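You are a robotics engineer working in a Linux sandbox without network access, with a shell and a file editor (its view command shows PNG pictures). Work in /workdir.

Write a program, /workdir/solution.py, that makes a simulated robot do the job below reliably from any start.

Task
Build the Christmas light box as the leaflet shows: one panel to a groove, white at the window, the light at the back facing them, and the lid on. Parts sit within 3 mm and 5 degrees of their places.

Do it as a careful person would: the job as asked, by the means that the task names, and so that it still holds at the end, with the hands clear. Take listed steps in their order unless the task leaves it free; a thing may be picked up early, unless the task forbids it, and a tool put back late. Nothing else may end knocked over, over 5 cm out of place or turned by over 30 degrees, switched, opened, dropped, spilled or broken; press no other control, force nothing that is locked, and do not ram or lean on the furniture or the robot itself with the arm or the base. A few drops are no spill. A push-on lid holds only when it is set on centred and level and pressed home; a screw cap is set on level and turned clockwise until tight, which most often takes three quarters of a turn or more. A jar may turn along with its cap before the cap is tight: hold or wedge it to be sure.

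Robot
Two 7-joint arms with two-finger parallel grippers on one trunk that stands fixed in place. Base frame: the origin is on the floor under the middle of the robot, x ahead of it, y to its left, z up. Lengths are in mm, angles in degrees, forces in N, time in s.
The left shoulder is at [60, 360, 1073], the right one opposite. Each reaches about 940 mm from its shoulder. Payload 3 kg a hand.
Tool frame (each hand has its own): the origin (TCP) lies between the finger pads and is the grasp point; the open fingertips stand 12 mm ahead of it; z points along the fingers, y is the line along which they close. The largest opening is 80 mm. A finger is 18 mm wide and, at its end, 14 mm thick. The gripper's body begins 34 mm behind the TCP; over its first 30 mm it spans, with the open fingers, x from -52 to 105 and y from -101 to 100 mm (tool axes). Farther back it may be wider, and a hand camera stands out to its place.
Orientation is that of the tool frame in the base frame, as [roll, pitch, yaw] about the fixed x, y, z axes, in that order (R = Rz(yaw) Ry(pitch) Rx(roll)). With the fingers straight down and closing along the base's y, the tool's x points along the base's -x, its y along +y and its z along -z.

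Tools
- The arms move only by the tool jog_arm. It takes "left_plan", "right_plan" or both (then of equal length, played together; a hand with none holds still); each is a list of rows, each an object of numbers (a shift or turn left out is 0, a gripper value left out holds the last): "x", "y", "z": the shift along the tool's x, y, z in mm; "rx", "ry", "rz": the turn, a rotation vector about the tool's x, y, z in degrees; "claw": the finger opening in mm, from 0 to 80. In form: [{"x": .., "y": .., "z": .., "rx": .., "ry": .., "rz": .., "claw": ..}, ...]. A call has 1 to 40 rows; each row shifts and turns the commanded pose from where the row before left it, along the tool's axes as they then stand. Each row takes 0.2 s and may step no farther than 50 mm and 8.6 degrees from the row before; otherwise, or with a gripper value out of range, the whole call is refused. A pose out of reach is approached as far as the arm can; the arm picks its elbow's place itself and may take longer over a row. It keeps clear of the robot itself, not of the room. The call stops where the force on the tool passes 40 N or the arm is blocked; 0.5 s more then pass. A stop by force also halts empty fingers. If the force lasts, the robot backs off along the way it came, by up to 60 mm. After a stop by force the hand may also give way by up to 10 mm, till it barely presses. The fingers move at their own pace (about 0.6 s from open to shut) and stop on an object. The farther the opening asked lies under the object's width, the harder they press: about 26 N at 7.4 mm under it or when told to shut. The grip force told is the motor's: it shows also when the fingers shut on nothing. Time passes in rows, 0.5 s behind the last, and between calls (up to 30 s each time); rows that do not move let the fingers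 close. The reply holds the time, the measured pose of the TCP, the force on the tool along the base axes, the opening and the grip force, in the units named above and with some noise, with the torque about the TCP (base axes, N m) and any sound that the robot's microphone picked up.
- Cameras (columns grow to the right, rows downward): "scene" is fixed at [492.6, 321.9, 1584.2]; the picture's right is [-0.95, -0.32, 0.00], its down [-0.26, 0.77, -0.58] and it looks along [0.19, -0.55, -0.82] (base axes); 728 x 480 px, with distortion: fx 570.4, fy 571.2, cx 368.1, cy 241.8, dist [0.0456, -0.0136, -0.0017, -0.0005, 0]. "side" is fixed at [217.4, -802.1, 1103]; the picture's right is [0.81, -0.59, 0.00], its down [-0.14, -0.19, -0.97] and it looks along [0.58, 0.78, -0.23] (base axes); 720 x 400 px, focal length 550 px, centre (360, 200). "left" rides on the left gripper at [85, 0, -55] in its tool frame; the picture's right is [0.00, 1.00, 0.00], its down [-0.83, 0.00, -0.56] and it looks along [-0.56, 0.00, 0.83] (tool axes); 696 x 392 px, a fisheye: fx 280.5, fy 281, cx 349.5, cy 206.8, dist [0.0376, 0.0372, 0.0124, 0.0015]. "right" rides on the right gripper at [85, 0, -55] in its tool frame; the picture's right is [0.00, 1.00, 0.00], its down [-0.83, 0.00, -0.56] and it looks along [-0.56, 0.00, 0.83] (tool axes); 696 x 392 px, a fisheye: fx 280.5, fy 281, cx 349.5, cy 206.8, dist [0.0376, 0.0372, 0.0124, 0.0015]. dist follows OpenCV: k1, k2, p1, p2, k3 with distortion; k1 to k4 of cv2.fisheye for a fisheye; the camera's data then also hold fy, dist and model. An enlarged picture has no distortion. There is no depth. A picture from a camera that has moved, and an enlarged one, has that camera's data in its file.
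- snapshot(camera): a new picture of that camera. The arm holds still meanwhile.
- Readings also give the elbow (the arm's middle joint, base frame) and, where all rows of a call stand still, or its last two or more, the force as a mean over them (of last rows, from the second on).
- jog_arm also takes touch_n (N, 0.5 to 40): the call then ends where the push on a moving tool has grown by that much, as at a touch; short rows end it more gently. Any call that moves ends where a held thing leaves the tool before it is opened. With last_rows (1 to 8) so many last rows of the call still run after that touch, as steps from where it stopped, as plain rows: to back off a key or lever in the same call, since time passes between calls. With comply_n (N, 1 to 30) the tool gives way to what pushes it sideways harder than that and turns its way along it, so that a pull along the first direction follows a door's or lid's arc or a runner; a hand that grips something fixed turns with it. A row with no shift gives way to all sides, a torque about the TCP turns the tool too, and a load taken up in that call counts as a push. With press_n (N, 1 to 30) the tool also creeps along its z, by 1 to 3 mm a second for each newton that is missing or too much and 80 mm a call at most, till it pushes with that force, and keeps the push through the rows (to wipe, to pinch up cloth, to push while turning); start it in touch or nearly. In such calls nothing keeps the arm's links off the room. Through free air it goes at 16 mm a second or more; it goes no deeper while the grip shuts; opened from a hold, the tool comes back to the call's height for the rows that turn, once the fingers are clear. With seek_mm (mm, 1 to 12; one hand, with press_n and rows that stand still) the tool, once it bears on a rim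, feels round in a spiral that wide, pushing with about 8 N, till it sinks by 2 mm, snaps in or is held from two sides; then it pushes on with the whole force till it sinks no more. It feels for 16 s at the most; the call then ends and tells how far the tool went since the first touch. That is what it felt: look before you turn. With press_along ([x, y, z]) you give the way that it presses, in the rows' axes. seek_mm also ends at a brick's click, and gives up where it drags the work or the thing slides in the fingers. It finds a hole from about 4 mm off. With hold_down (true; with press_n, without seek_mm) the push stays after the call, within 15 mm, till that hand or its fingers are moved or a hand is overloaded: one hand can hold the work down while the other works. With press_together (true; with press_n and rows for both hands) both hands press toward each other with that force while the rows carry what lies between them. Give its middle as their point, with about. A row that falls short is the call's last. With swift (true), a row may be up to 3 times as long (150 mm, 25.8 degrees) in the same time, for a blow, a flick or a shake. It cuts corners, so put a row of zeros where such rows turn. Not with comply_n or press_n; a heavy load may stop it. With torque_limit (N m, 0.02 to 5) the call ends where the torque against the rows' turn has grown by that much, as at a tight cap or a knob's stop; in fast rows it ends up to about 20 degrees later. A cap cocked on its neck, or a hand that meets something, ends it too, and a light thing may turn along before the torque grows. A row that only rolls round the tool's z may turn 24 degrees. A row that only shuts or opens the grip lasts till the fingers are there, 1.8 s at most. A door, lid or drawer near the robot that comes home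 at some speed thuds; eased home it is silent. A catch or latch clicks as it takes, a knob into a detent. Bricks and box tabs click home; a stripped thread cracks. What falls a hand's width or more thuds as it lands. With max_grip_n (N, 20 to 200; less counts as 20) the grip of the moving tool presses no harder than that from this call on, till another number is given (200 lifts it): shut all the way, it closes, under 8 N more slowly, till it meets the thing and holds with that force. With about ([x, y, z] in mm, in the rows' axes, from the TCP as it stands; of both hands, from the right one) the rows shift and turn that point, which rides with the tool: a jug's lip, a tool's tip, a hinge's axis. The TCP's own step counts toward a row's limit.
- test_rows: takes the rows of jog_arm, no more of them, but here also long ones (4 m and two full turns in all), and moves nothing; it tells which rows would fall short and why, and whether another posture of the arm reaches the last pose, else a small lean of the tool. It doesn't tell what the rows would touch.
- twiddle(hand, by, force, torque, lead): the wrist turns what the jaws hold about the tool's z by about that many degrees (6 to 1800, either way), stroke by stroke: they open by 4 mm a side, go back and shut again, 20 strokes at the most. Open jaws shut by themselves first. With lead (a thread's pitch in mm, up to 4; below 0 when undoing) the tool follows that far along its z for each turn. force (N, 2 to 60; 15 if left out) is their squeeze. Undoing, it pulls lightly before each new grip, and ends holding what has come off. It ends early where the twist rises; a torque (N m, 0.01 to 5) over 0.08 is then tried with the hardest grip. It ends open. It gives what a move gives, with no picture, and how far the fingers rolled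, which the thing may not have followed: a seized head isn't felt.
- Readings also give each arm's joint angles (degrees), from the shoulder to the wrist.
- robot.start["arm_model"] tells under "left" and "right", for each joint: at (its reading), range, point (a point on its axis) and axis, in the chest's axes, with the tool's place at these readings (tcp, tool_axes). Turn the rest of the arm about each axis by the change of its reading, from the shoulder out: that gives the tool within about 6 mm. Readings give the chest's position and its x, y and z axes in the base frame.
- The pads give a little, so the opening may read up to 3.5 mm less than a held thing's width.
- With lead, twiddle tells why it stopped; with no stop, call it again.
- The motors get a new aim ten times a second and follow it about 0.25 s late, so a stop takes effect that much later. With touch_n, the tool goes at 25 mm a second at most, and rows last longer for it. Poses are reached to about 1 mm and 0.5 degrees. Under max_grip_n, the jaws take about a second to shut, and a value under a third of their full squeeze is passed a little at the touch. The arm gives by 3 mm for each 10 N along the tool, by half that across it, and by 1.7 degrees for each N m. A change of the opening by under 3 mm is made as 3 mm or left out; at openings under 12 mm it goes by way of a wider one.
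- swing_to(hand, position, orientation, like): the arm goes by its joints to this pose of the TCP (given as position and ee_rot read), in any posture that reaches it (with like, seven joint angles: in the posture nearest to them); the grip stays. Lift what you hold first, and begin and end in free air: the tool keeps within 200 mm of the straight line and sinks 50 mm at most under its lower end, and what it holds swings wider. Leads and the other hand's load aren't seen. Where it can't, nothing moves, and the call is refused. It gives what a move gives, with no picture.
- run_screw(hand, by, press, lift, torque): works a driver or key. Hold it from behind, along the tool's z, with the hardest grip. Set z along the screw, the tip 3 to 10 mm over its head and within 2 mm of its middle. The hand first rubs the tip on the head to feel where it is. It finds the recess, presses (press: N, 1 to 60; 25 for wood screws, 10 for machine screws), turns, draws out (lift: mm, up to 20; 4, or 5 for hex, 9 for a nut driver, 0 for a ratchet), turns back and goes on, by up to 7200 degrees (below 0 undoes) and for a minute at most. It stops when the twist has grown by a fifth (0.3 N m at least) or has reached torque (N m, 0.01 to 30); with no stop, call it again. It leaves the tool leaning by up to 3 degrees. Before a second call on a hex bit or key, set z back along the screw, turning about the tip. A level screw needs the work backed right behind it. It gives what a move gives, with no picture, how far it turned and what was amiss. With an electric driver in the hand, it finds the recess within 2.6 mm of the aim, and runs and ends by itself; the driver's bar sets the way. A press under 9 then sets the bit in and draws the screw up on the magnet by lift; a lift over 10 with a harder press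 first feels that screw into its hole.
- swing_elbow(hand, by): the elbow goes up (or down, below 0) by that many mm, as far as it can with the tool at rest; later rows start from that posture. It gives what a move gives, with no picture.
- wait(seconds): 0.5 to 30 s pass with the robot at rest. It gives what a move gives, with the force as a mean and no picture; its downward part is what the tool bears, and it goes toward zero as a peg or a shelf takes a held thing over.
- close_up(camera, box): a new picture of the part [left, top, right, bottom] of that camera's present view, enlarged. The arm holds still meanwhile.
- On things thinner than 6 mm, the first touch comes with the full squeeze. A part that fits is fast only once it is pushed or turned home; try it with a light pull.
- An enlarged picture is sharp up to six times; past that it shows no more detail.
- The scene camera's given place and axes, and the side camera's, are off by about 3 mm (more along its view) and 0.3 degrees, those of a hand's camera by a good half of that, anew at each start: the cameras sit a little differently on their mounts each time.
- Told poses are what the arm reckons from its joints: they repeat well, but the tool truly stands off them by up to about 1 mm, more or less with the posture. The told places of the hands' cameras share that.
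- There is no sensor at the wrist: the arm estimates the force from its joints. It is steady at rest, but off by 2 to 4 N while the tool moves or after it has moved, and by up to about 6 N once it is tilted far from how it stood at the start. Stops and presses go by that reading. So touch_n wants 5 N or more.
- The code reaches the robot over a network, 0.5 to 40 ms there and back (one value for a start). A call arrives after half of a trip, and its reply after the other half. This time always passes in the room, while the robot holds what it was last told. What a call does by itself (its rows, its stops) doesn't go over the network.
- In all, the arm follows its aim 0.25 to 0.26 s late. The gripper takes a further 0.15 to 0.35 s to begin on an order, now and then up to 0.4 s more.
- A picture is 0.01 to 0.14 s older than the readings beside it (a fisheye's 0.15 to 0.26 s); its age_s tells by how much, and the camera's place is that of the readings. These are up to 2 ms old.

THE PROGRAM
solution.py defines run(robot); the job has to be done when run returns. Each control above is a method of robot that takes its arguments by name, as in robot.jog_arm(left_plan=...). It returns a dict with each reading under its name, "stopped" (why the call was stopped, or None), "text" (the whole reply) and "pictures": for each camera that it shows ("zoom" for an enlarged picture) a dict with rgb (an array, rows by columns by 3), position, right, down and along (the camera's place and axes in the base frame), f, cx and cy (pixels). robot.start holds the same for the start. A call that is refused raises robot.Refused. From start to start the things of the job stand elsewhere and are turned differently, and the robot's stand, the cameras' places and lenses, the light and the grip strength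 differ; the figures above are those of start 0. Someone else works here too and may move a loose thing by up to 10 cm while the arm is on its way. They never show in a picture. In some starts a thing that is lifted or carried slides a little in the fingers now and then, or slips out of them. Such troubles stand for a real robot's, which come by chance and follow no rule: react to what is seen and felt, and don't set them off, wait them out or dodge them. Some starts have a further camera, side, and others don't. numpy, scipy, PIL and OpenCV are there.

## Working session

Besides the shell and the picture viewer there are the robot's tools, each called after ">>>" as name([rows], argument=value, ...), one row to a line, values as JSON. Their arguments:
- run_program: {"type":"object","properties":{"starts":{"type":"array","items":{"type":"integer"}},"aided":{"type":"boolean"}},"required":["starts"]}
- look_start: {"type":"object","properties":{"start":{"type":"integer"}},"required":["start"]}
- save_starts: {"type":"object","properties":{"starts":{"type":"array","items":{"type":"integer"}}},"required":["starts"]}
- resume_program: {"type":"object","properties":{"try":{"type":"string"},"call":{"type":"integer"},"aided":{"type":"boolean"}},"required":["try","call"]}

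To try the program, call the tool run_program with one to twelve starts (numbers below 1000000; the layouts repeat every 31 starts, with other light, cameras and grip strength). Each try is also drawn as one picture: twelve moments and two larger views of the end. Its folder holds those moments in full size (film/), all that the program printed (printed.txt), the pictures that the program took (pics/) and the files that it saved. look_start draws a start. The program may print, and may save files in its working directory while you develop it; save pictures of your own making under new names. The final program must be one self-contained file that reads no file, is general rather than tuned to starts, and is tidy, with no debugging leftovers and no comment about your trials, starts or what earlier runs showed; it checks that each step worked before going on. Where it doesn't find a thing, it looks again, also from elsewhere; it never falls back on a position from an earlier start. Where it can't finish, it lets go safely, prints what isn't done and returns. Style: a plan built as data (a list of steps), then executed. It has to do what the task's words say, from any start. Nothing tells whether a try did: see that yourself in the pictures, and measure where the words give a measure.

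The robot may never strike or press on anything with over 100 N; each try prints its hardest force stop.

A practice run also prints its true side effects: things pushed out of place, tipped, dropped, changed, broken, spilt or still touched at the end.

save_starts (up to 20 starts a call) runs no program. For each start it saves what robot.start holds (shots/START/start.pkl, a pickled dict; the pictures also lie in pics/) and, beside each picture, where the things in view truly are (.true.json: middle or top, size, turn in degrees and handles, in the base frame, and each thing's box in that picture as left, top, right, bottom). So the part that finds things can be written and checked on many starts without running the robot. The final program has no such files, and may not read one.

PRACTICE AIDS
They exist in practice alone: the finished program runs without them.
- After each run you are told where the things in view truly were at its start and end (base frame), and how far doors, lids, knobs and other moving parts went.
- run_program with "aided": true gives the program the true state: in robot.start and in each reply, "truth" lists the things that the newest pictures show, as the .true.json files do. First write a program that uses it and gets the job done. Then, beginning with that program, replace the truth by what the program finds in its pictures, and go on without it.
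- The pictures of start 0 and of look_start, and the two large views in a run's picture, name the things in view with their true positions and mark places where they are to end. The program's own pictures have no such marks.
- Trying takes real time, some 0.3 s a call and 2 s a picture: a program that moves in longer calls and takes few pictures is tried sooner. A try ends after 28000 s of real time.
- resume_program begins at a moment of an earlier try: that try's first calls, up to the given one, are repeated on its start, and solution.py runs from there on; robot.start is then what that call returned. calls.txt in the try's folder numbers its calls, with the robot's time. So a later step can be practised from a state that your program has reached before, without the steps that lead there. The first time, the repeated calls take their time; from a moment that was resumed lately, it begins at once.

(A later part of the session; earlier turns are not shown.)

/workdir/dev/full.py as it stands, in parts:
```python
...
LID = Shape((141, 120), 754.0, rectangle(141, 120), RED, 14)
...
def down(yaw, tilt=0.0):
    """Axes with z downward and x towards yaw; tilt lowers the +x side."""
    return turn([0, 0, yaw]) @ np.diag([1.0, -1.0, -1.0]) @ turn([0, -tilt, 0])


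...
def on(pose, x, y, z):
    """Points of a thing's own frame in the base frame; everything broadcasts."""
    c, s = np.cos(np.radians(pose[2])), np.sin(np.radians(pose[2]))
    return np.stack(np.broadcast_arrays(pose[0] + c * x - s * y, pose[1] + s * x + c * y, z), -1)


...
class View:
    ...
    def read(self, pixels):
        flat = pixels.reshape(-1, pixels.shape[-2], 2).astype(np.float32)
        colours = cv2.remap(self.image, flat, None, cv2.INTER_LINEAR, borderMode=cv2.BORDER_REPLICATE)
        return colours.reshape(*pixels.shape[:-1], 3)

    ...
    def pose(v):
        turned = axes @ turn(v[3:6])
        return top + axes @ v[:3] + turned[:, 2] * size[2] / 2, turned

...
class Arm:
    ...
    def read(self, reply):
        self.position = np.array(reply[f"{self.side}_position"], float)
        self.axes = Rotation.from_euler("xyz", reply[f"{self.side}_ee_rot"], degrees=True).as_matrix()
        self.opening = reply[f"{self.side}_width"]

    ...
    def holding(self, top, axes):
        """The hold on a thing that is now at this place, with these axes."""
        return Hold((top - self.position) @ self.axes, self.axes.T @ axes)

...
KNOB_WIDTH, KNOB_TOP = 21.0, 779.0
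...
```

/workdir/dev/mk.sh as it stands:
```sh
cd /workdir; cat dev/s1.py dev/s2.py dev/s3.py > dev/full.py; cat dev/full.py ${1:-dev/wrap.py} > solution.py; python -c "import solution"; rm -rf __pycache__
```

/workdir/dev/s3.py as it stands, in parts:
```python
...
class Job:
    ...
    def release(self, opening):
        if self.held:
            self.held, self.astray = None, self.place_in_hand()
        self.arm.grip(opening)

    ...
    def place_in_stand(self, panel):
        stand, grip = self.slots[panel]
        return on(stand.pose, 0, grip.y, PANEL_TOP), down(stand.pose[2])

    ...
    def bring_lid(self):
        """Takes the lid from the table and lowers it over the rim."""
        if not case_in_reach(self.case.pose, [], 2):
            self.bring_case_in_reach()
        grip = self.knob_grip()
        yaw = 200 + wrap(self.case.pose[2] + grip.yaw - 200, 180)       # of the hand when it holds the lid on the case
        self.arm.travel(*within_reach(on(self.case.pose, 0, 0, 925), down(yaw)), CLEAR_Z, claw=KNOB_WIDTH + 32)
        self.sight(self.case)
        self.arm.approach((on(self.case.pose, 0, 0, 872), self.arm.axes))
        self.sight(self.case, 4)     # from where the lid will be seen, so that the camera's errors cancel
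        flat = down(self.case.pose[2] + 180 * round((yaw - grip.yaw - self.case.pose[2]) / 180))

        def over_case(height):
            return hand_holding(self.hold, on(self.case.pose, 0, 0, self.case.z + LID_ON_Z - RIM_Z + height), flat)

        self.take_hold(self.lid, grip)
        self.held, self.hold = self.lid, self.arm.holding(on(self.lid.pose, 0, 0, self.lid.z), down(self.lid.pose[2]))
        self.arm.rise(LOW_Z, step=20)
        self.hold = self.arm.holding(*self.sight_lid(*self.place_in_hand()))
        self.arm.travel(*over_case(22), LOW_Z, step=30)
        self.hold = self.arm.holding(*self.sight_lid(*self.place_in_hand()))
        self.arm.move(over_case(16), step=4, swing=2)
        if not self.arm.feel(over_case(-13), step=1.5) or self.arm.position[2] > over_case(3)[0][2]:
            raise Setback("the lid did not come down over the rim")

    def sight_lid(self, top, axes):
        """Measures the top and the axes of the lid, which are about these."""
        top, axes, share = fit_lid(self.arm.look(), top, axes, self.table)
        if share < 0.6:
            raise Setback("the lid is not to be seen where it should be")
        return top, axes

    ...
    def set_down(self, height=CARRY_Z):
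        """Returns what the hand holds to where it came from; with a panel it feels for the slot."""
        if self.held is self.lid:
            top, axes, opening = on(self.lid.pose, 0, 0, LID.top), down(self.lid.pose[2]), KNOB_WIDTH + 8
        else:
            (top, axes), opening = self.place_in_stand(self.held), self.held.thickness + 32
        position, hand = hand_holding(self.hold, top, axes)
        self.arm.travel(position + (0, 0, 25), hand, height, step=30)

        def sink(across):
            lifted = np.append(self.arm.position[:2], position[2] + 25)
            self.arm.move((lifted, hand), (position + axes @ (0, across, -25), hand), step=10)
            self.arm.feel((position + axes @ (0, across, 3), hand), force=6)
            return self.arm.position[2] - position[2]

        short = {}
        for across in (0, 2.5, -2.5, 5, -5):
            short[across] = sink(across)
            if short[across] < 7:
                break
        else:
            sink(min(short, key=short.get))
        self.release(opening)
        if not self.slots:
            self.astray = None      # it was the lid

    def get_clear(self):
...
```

```bash
cd /workdir; for s in 403 405 411 419; do echo == $s; awk '/put the lid on/{f=1} f' runs/033_start$s/notes.txt | sed 's/  */ /g' | cut -c1-190 | head -42; done
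```

```text
== 403
270 331 put the lid on
272 335 track case [ 814.2 -160.4 -129.6] moved [-3. -0.8 0.1] err [ 0.2 -3.4 0.4] dz 1.2 0.97
274 338 track case [ 814.6 -160.4 -129.6] moved [ 0.4 0. -0. ] err [ 0.6 -3.4 0.4] dz 1.0 0.92
276 341 track lid [ 633.1 -173. -85.5] moved [ 0.8 0.5 -0.1] err [ 2.1 -3. -0.5] dz -0.9 1.00
280 350 heldlid moved [ 2.7 -0.4 -1.3] [0. 0.2 0. ] 1.00 tilt 0.3 top [ 633.4 -175.1 875.2] err [ 3.2 -2.1 -0.2] tilt 0
284 357 INJECT lid 0.65 [ 752.8 -164.4 890. ]
284 357 SETBACK injected
309 389 LOCATE lid [ 751.1 -163.7 843.8] [102.1 -2. 2.4] 0.89 err [0.6 4.8 2.6] true [748.0, -162.0, 848.0] tilt 11
309 389 retrieval (array([ 0., 0., 18.]), array([ 0., 0., -60.]), 47.0)
311 396 heldlid moved [ 1.9 -0.9 -1.2] [-2.2 -1.8 0.1] 0.98 tilt 10.9 top [ 750.8 -165.8 845.1] err [ 2.6 -3.6 0.3] tilt 11
318 413 STOP stopped in row 7 (right hand): the force on the tool changed by as much as was asked; the commanded pose now l [633.0, -173.0, 771.8] [-0.3, 0.5, 0.3] 20.60
321 418 track case [ 814.3 -160.3 -129.6] moved [-0.3 0.1 0. ] err [ 0.3 -3.3 0.4] dz 1.7 0.95
323 422 track case [ 815.4 -160.4 -129.6] moved [ 1.1 -0.1 -0. ] err [ 1.4 -3.4 0.4] dz 0.9 0.91
325 424 track lid [ 632.9 -176.4 -85.5] moved [-0.2 -3.4 -0. ] err [ 1.9 -3.4 -0.5] dz -0.6 1.00
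329 434 heldlid moved [ 1.8 -0.4 -1.4] [-0.1 0.3 0. ] 1.00 tilt 0.4 top [ 632.4 -178.4 873.5] err [ 2.6 -2.2 -0.5] tilt 0
331 436 TEXT ['heard: thud']
333 439 INJECT lid 0.20 [ 668.7 -172.1 890.2]
333 439 SETBACK injected
358 471 LOCATE lid [ 668.9 -174.1 750.1] [93.6 -0.1 0.1] 0.91 err [3. 7.1 1.7] true [667.0, -171.0, 757.0] tilt 0
358 471 retrieval (array([ 0., 0., 18.]), array([ -0., -0., -90.]), 47.0)
361 481 heldlid moved [ 0.3 -0.8 -4.7] [-3.8 0.2 0.2] 1.00 tilt 0.2 top [ 669.4 -174.5 754.8] err [ 3.3 -2.7 -0.8] tilt 0
363 483 track case [ 814.4 -160. -129.6] moved [-0.9 0.4 0. ] err [ 0.4 -3. 0.4] dz 1.4 0.96
365 486 track case [ 814.6 -160.3 -129.6] moved [ 0.2 -0.3 -0. ] err [ 0.6 -3.3 0.4] dz 1.0 0.94
367 489 track lid [ 668.6 -175.1 -94.4] moved [-0.8 -0.7 -0. ] err [ 1.6 -4.1 -0.4] dz -0.2 1.00
371 498 heldlid moved [ 2.7 -0.7 -0.4] [-0.1 0.3 -0. ] 1.00 tilt 0.3 top [ 668.9 -177.7 874.5] err [ 2.5 -2.1 -0.5] tilt 0
375 504 INJECT lid 0.36 [ 720.9 -169.9 889.7]
375 504 SETBACK injected
400 536 LOCATE lid [ 641.3 -145.6 770.2] [90. -0.7 0.7] 0.93 err [ 1.6 -13.2 3. ] true [639.0, -143.0, 757.0] tilt 180
400 536 retrieval (array([ 0., 0., 18.]), array([ 0., 0., -75.]), 47.0)
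403 545 heldlid moved [ 0.2 -0. -3.8] [-0.1 0.9 -0.2] 0.99 tilt 0.1 top [ 641.2 -145.8 774. ] err [ 2.1 -2.9 -20. ] tilt 180
405 550 SETBACK the fingers closed to 0.0 mm, not on the 21.0 mm expected
430 584 LOCATE lid [ 641.1 -146.1 771.5] [90.6 -0.2 0.2] 0.93 err [ 2.3 -14.4 3. ] true [639.0, -143.0, 757.0] tilt 180
430 584 retrieval (array([ 0., 0., 18.]), array([ 0., 0., -75.]), 47.0)
433 594 heldlid moved [-0.3 -0.2 -2.9] [-0.6 0.4 0. ] 0.99 tilt 0.1 top [ 641.3 -145.8 774.3] err [ 2. -3. -20.3] tilt 180
435 598 SETBACK the fingers closed to 0.0 mm, not on the 21.0 mm expected
460 633 LOCATE lid [ 640.9 -145.5 771.5] [91.4 -0. 0. ] 0.90 err [ 1.8 -14.4 3. ] true [639.0, -143.0, 757.0] tilt 180
460 633 retrieval (array([ 0., 0., 18.]), array([ 0., 0., -75.]), 47.0)
463 641 heldlid moved [ 0.4 -0.8 -4. ] [-1.6 0.2 -0.2] 0.99 tilt 0.2 top [ 641.5 -146.1 775.5] err [ 2.2 -3.2 -21.5] tilt 180
465 647 SETBACK the fingers closed to 0.0 mm, not on the 21.0 mm expected
490 681 LOCATE lid [ 641.1 -146.2 770.9] [89.9 -0.9 0.9] 0.93 err [ 2.2 -14. 3. ] true [639.0, -143.0, 757.0] tilt 180
490 681 retrieval (array([ 0., 0., 18.]), array([ 0., 0., -75.]), 47.0)
493 690 heldlid moved [-0.1 -1. -3.5] [0.1 1.2 0.1] 1.00 tilt 0.1 top [ 642.1 -146.5 774.4] err [ 2.5 -4. -20.4] tilt 180
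== 405
238 278 put the lid on
240 283 track case [ 801. -199.2 -147.4] moved [ 0.5 -0.1 0.1] err [-0. 0.8 -0.4] dz -0.9 0.91
242 286 track case [ 801. -199.3 -147.5] moved [ 0. -0.1 -0.1] err [ 0. 0.7 -0.5] dz -1.4 0.91
244 289 track lid [ 633.6 -206. -93.9] moved [ 1.3 -0.3 -0.1] err [-0.4 1. 0.1] dz -1.8 1.00
248 298 heldlid moved [-1.4 -0.3 -0.8] [-0.4 0.1 0. ] 1.00 tilt 0.4 top [ 633.7 -205.1 872.5] err [-0.9 0.3 1.5] tilt 0
252 304 INJECT lid 0.83 [ 771.1 -200.2 889.8]
252 304 SETBACK injected
277 336 LOCATE lid [ 768.9 -199.3 845. ] [97.6 -4.8 5.5] 0.96 err [ 0.4 6.9 -1.5] true [769.0, -200.0, 852.0] tilt 8
277 336 retrieval (array([ 0., 0., 18.]), array([ 0., 0., -45.]), 47.0)
279 343 heldlid moved [-0.5 -0.3 -2.2] [-1.2 1.2 -0.8] 0.95 tilt 8.4 top [ 769.1 -199.2 847.2] err [-0.2 1.1 1.7] tilt 8
289 366 track case [ 801. -199. -147.5] moved [-0. 0.2 0. ] err [-0. 1. -0.5] dz -0.7 0.93
291 369 track case [ 800.9 -199.4 -147.5] moved [-0.1 -0.3 -0. ] err [-0.1 0.6 -0.5] dz -0.7 0.91
293 372 track lid [ 633.3 -204.4 -93.8] moved [-0.3 1.6 0.1] err [-0.7 1.6 0.2] dz -2.0 1.00
297 381 heldlid moved [-0.2 -0.6 -0.7] [-0.4 0. 0. ] 1.00 tilt 0.4 top [ 634.2 -204.5 873. ] err [-1.5 -0.1 1. ] tilt 0
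301 388 INJECT lid 0.85 [ 774.1 -198.5 889.9]
301 388 SETBACK injected
326 420 LOCATE lid [ 773.1 -199.2 845. ] [96.1 -5. 5.6] 0.97 err [ 0.9 7.9 -0.6] true [773.0, -199.0, 853.0] tilt 8
326 420 retrieval (array([ 0., 0., 18.]), array([ 0., 0., -45.]), 47.0)
328 427 heldlid moved [-0.9 0.5 -1.9] [0.3 1.6 0. ] 0.97 tilt 8.2 top [ 773.2 -198.2 847. ] err [-0.2 1.1 2.9] tilt 8
338 450 track case [ 800.9 -199. -147.5] moved [-0. 0.4 0. ] err [-0.1 1. -0.5] dz -0.8 0.93
340 453 track case [ 801.2 -199.1 -147.5] moved [ 0.4 -0.1 -0. ] err [ 0.2 0.9 -0.5] dz -0.7 0.91
342 456 track lid [ 633.5 -204.5 -93.8] moved [ 0.1 -0.1 0.1] err [-0.5 1.5 0.2] dz -2.2 1.00
346 465 heldlid moved [ 0.2 -1.7 -1.1] [-0.3 0.1 0.1] 0.99 tilt 0.4 top [ 634.7 -204.7 873.5] err [-1.3 0.3 1.6] tilt 0
350 471 INJECT lid 0.32 [ 686.9 -202.2 889.8]
350 471 SETBACK injected
375 503 LOCATE lid [ 686.8 -196.8 796.1] [146.6 -0. 0.1] 0.73 err [0.1 7.5 0.3] true [681.0, -194.0, 800.0] tilt 61
375 503 retrieval None
375 503 retrieval (array([ 0., 0., 18.]), array([ 0., 0., 60.]), 47.0)
378 512 heldlid moved [-0.5 1.9 -3.7] [3.6 0.6 0.6] 0.97 tilt 60.1 top [ 683.2 -194.6 796.5] err [-0.4 1.9 0.7] tilt 61
385 532 STOP stopped in row 6 (right hand): the force on the tool changed by as much as was asked; the commanded pose now l [634.1, -204.0, 782.2] [0.4, -0.1, -0.3] 19.50
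387 535 STOP stopped in row 6 (right hand): the force on the tool changed by as much as was asked; the commanded pose now l [635.6, -202.5, 781.9] [-0.3, -0.3, 0.2] 19.50
389 538 STOP stopped in row 6 (right hand): the force on the tool changed by as much as was asked; the commanded pose now l [631.3, -203.7, 781.7] [-0.8, 0.1, -0.3] 19.50
391 541 STOP stopped in row 6 (right hand): the force on the tool changed by as much as was asked; the commanded pose now l [637.8, -204.3, 781.8] [-0.5, 0.0, 0.5] 19.50
393 544 STOP stopped in row 6 (right hand): the force on the tool changed by as much as was asked; the commanded pose now l [628.3, -203.6, 781.7] [0.3, -0.5, 0.1] 19.50
395 547 STOP stopped in row 6 (right hand): the force on the tool changed by as much as was asked; the commanded pose now l [631.6, -203.6, 781.8] [-0.4, -0.4, 0.3] 19.50
398 551 track case [ 801.7 -199.2 -147.4] moved [ 0.4 -0.1 0. ] err [ 0.7 0.8 -0.4] dz 0.0 0.92
400 554 track case [ 801.2 -199.3 -147.5] moved [-0.5 -0.1 -0. ] err [ 0.2 0.7 -0.5] dz -1.3 0.91
402 557 track lid [ 636.4 -206. 85.4] moved [ 2.9 -1.5 -0.8] err [-0.6 1. -0.6] dz -1.7 1.00
406 566 heldlid moved [ 0.9 0.5 -0.5] [0.4 0. 0. ] 1.00 tilt 0.4 top [ 637.2 -206. 874. ] err [1. 0.2 1. ] tilt 0
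410 572 INJECT lid 0.89 [ 782.6 -199.3 890.2]
410 572 SETBACK injected
435 604 LOCATE lid [ 781.1 -198. 845.9] [84. 4.8 -4.3] 0.96 err [-0.8 6.8 2.1] true [782.0, -199.0, 853.0] tilt 8
== 411
216 245 put the lid on
218 248 track case [ 784.2 -152.5 -86.7] moved [ 1.5 -0.4 -0. ] err [-0.8 2.5 0.3] dz -3.0 0.97
220 251 track case [ 784.2 -152.2 -86.7] moved [-0. 0.4 0.1] err [-0.8 2.8 0.3] dz -3.4 0.92
222 254 track lid [ 634.7 -113.9 -167.7] moved [ 1.8 -1.2 0.2] err [1.7 1.1 0.3] dz -4.9 1.00
226 263 heldlid moved [-0.8 0.3 -0.6] [0.2 0.2 0.1] 0.99 tilt 0.3 top [ 635.2 -114. 869.2] err [-3.4 0.3 4.8] tilt 0
230 269 INJECT lid 0.19 [ 662.9 -121.8 889.8]
230 269 SETBACK injected
255 301 LOCATE lid [ 637.4 -122.5 754.6] [97. -1.9 2.2] 0.94 err [ 0.1 9.2 -2.7] true [638.0, -124.0, 764.0] tilt 7
255 301 retrieval (array([ 0., 0., 18.]), array([ 0., 0., -30.]), 47.0)
258 311 heldlid moved [-2.8 -2.1 -2. ] [0.3 2.6 0.3] 1.00 tilt 7.4 top [ 640.7 -122.7 756.9] err [-3. 0.6 4. ] tilt 7
268 334 track case [ 783.9 -152.5 -86.8] moved [-0.3 -0.3 -0.1] err [-1.1 2.5 0.2] dz -3.4 0.97
270 337 track case [ 784.9 -153. -86.7] moved [ 1. -0.5 0.1] err [-0.1 2. 0.3] dz -4.1 0.91
272 341 track lid [ 634.2 -112.3 -168.1] moved [-0.4 1.6 -0.4] err [ 2.2 0.7 -0.1] dz -4.9 1.00
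276 351 heldlid moved [-1. 1. -0.3] [0.3 0.2 0.1] 0.99 tilt 0.4 top [ 633.7 -110.7 869.8] err [-3. 0.7 4.2] tilt 0
280 358 INJECT lid 0.70 [ 740. -141.4 890.7]
280 358 SETBACK injected
305 390 LOCATE lid [ 693.8 -132.4 794.2] [141.3 -0.1 0.3] 0.83 err [-2.4 9. 1. ] true [686.0, -134.0, 799.0] tilt 56
305 390 retrieval (array([ 0., 0., 18.]), array([0., 0., 0.]), 47.0)
308 398 heldlid moved [-0.3 1.9 -1.1] [ 4.1 -0. -0.2] 0.96 tilt 55.4 top [ 691.8 -131.8 793.4] err [-2.8 1.4 4.7] tilt 56
318 423 track case [ 783.9 -152.4 -86.8] moved [-1. 0.6 -0.1] err [-1.1 2.6 0.2] dz -3.8 0.96
320 426 track case [ 784.2 -152.2 -86.7] moved [0.3 0.2 0.1] err [-0.8 2.8 0.3] dz -3.3 0.91
322 430 track lid [ 634.1 -113.1 -167.9] moved [-0.2 -0.8 0.1] err [2.1 0.9 0.1] dz -5.2 1.00
326 439 heldlid moved [-1.1 1.3 -0.9] [0.2 0.2 0.1] 0.96 tilt 0.3 top [ 635.1 -111.7 869. ] err [-2.3 0.8 4. ] tilt 0
330 446 INJECT lid 0.78 [ 753. -145.3 889.7]
330 446 SETBACK injected
355 479 LOCATE lid [ 750.8 -143.9 843.8] [100.7 1.1 -1.3] 0.92 err [-1.7 8.2 -0.1] true [749.0, -145.0, 852.0] tilt 10
355 479 retrieval (array([ 0., 0., 18.]), array([ 0., 0., -45.]), 47.0)
357 485 heldlid moved [-0.5 -0.9 -0.4] [-1.4 0.8 0. ] 0.97 tilt 9.5 top [ 751.7 -143.5 844.4] err [-2.4 -1. 4.8] tilt 10
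367 508 track case [ 784. -152.2 -86.8] moved [-0.3 0. -0.1] err [-1. 2.8 0.2] dz -3.8 0.97
369 512 track case [ 784.2 -152.2 -86.7] moved [ 0.3 -0. 0.1] err [-0.8 2.8 0.3] dz -3.1 0.93
371 515 track lid [ 632.9 -111.5 -167.5] moved [-1.1 1.6 0.4] err [0.9 0.5 0.5] dz -5.2 1.00
375 524 heldlid moved [-1.3 -0.4 -0.6] [0.2 0.2 0.1] 0.98 tilt 0.3 top [ 634.3 -110.5 869. ] err [-2.6 1.1 5. ] tilt 0
379 530 INJECT lid 0.28 [ 675.9 -123. 889.9]
379 530 SETBACK injected
404 563 LOCATE lid [ 628.4 -131. 746.5] [91.9 -1. 1. ] 0.96 err [-0.8 10.5 -2.1] true [629.0, -133.0, 757.0] tilt 0
404 563 retrieval (array([ 0., 0., 18.]), array([ 0., 0., -45.]), 47.0)
407 572 heldlid moved [-1.5 -3.9 -3.1] [-2.7 1.2 -0.1] 0.98 tilt 0.7 top [ 632.1 -132.5 749.7] err [-2.4 -2.1 4.3] tilt 0
409 575 track case [ 786.1 -152.7 -86.8] moved [ 1.9 -0.5 -0.1] err [1.1 2.3 0.2] dz -3.8 0.88
411 578 track case [ 786.2 -153.1 -86.9] moved [ 0.1 -0.4 -0. ] err [1.2 1.9 0.1] dz -3.8 0.81
413 581 track lid [ 630.8 -132.3 -132. ] moved [-1.3 0.2 0.2] err [1.8 0.7 0. ] dz -5.5 1.00
417 590 heldlid moved [-1.6 0.6 -1.6] [-0.4 0. 0.1] 0.98 tilt 0.5 top [ 631.8 -131.8 870.3] err [-2. -2.1 3.7] tilt 0
420 594 heldlid moved [-0.8 0.2 -0.1] [ 0.1 -0.1 -0. ] 0.91 tilt 0.4 top [ 785.4 -152.9 858.4] err [-3. -1.6 4.6] tilt 0
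== 419
224 258 put the lid on
226 262 track case [ 805. -184.8 -104. ] moved [-4.8 1.2 0.1] err [-3. -1.8 -0. ] dz 0.3 0.96
228 265 track case [ 805.4 -183.9 -104.1] moved [ 0.4 0.8 -0. ] err [-2.6 -0.9 -0.1] dz 0.8 0.94
230 267 track lid [ 661.1 -157.3 -83. ] moved [ 0.2 -0.4 -0. ] err [-1.9 -2.3 -0. ] dz -1.6 1.00
234 276 heldlid moved [ 1.8 -0. -1.2] [-0. 0.4 -0.1] 0.99 tilt 0.4 top [ 661.3 -159.5 873.3] err [1.2 1.9 0.8] tilt 0
238 282 INJECT lid 0.41 [ 720. -167. 890.3]
238 282 SETBACK injected
263 313 LOCATE lid [ 719.8 -171.8 792.8] [144.2 0.1 -0.2] 0.83 err [ 1.8 9.4 -0.8] true [713.0, -169.0, 799.0] tilt 56
263 313 retrieval None
263 313 retrieval (array([ 0., 0., 18.]), array([ 0., 0., 60.]), 47.0)
266 324 heldlid moved [-2.8 -5. -5.4] [2. 0.2 0.4] 0.95 tilt 56.2 top [ 718.7 -168.8 800. ] err [-1.1 -4. 1.1] tilt 56
276 349 track case [ 805.1 -184.5 -104.1] moved [-0.3 -0.6 -0. ] err [-2.9 -1.5 -0.1] dz 0.6 0.96
278 352 track case [ 805.5 -184.2 -104.1] moved [0.4 0.3 0. ] err [-2.5 -1.2 -0.1] dz 0.1 0.93
280 355 track lid [ 662.7 -160.4 97.4] moved [ 1.6 -3.1 0.4] err [-1.3 -2.4 0.4] dz -1.3 1.00
284 364 heldlid moved [-0.5 0. -0.9] [ 0. -0.4 0. ] 0.99 tilt 0.4 top [ 662.7 -161.3 874.1] err [-1.1 -1.5 -0.1] tilt 0
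288 369 INJECT lid 0.68 [ 760. -175.1 889.6]
288 369 SETBACK injected
313 402 LOCATE lid [ 632.3 -171.9 741.2] [46.3 22. -9.6] 0.61 err [-6.2 17.7 2.4] true [622.0, -172.0, 757.0] tilt 180
313 402 retrieval None
313 402 retrieval None
313 402 SETBACK the hand has no room at the lid's knob
338 436 LOCATE lid [ 632.5 -174.9 745.6] [47.2 6. -2.6] 0.66 err [-3.5 15.4 -0.3] true [622.0, -172.0, 757.0] tilt 180
338 436 retrieval None
338 436 retrieval None
338 436 SETBACK the hand has no room at the lid's knob
363 471 LOCATE lid [ 636.2 -175.7 772.1] [134. -6.7 16.1] 0.52 err [ -7.2 -19.7 -0.4] true [622.0, -172.0, 757.0] tilt 180
363 471 retrieval None
363 471 retrieval None
363 471 SETBACK the hand has no room at the lid's knob
388 506 LOCATE lid [ 631.2 -174.9 751.5] [45.1 16. -6.7] 0.57 err [-4.3 9.6 -3.5] true [622.0, -172.0, 757.0] tilt 180
388 506 retrieval None
388 506 retrieval None
388 506 SETBACK the hand has no room at the lid's knob
413 540 LOCATE lid [ 633.1 -172.7 739.5] [47.1 11.3 -4.9] 0.53 err [-4. 20. 3.4] true [622.0, -172.0, 757.0] tilt 180
413 540 retrieval None
413 540 retrieval None
413 540 SETBACK the hand has no room at the lid's knob
438 575 LOCATE lid [ 632.6 -173.9 745.6] [47.4 5.9 -2.6] 0.70 err [-2.6 15.4 -0.3] true [622.0, -172.0, 757.0] tilt 180
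438 575 retrieval None
438 575 retrieval None
438 575 SETBACK the hand has no room at the lid's knob
463 610 LOCATE lid [ 633.4 -172.6 746.7] [45.8 11.3 -4.8] 0.54 err [-2.3 15.1 -1.2] true [622.0, -172.0, 757.0] tilt 180
```

```bash
cd /workdir; python - <<'E'
p='dev/s3.py'; s=open(p).read()
s=s.replace('''        if self.held is self.lid:
            top, axes, opening = on(self.lid.pose, 0, 0, LID.top), down(self.lid.pose[2]), KNOB_WIDTH + 8
        else:
            (top, axes), opening = self.place_in_stand(self.held), self.held.thickness + 32
''','''        is_lid = self.held is self.lid
        top, axes = self.place_on_table() if is_lid else self.place_in_stand(self.held)
''')
s=s.replace('''        self.release(opening)
        if not self.slots:
            self.astray = None      # it was the lid
''','''        self.release(KNOB_WIDTH + 8 if is_lid else self.held.thickness + 32)
        if is_lid:
            self.astray = None
''')
s=s.replace('''        self.held, self.hold = self.lid, self.arm.holding(on(self.lid.pose, 0, 0, self.lid.z), down(self.lid.pose[2]))
''','''        self.held, self.hold = self.lid, self.arm.holding(*self.place_on_table())
''')
s=s.replace('''    def sight_lid(self, top, axes):''','''    def place_on_table(self):
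        return on(self.lid.pose, 0, 0, self.lid.z), down(self.lid.pose[2])

    def sight_lid(self, top, axes):''')
open(p,'w').write(s)
E
sh dev/mk.sh; grep -n "place_on_table\|is_lid" dev/s3.py
```

```text
407:        self.held, self.hold = self.lid, self.arm.holding(*self.place_on_table())
416:    def place_on_table(self):
469:        is_lid = self.held is self.lid
470:        top, axes = self.place_on_table() if is_lid else self.place_in_stand(self.held)
487:        self.release(KNOB_WIDTH + 8 if is_lid else self.held.thickness + 32)
488:        if is_lid:
```

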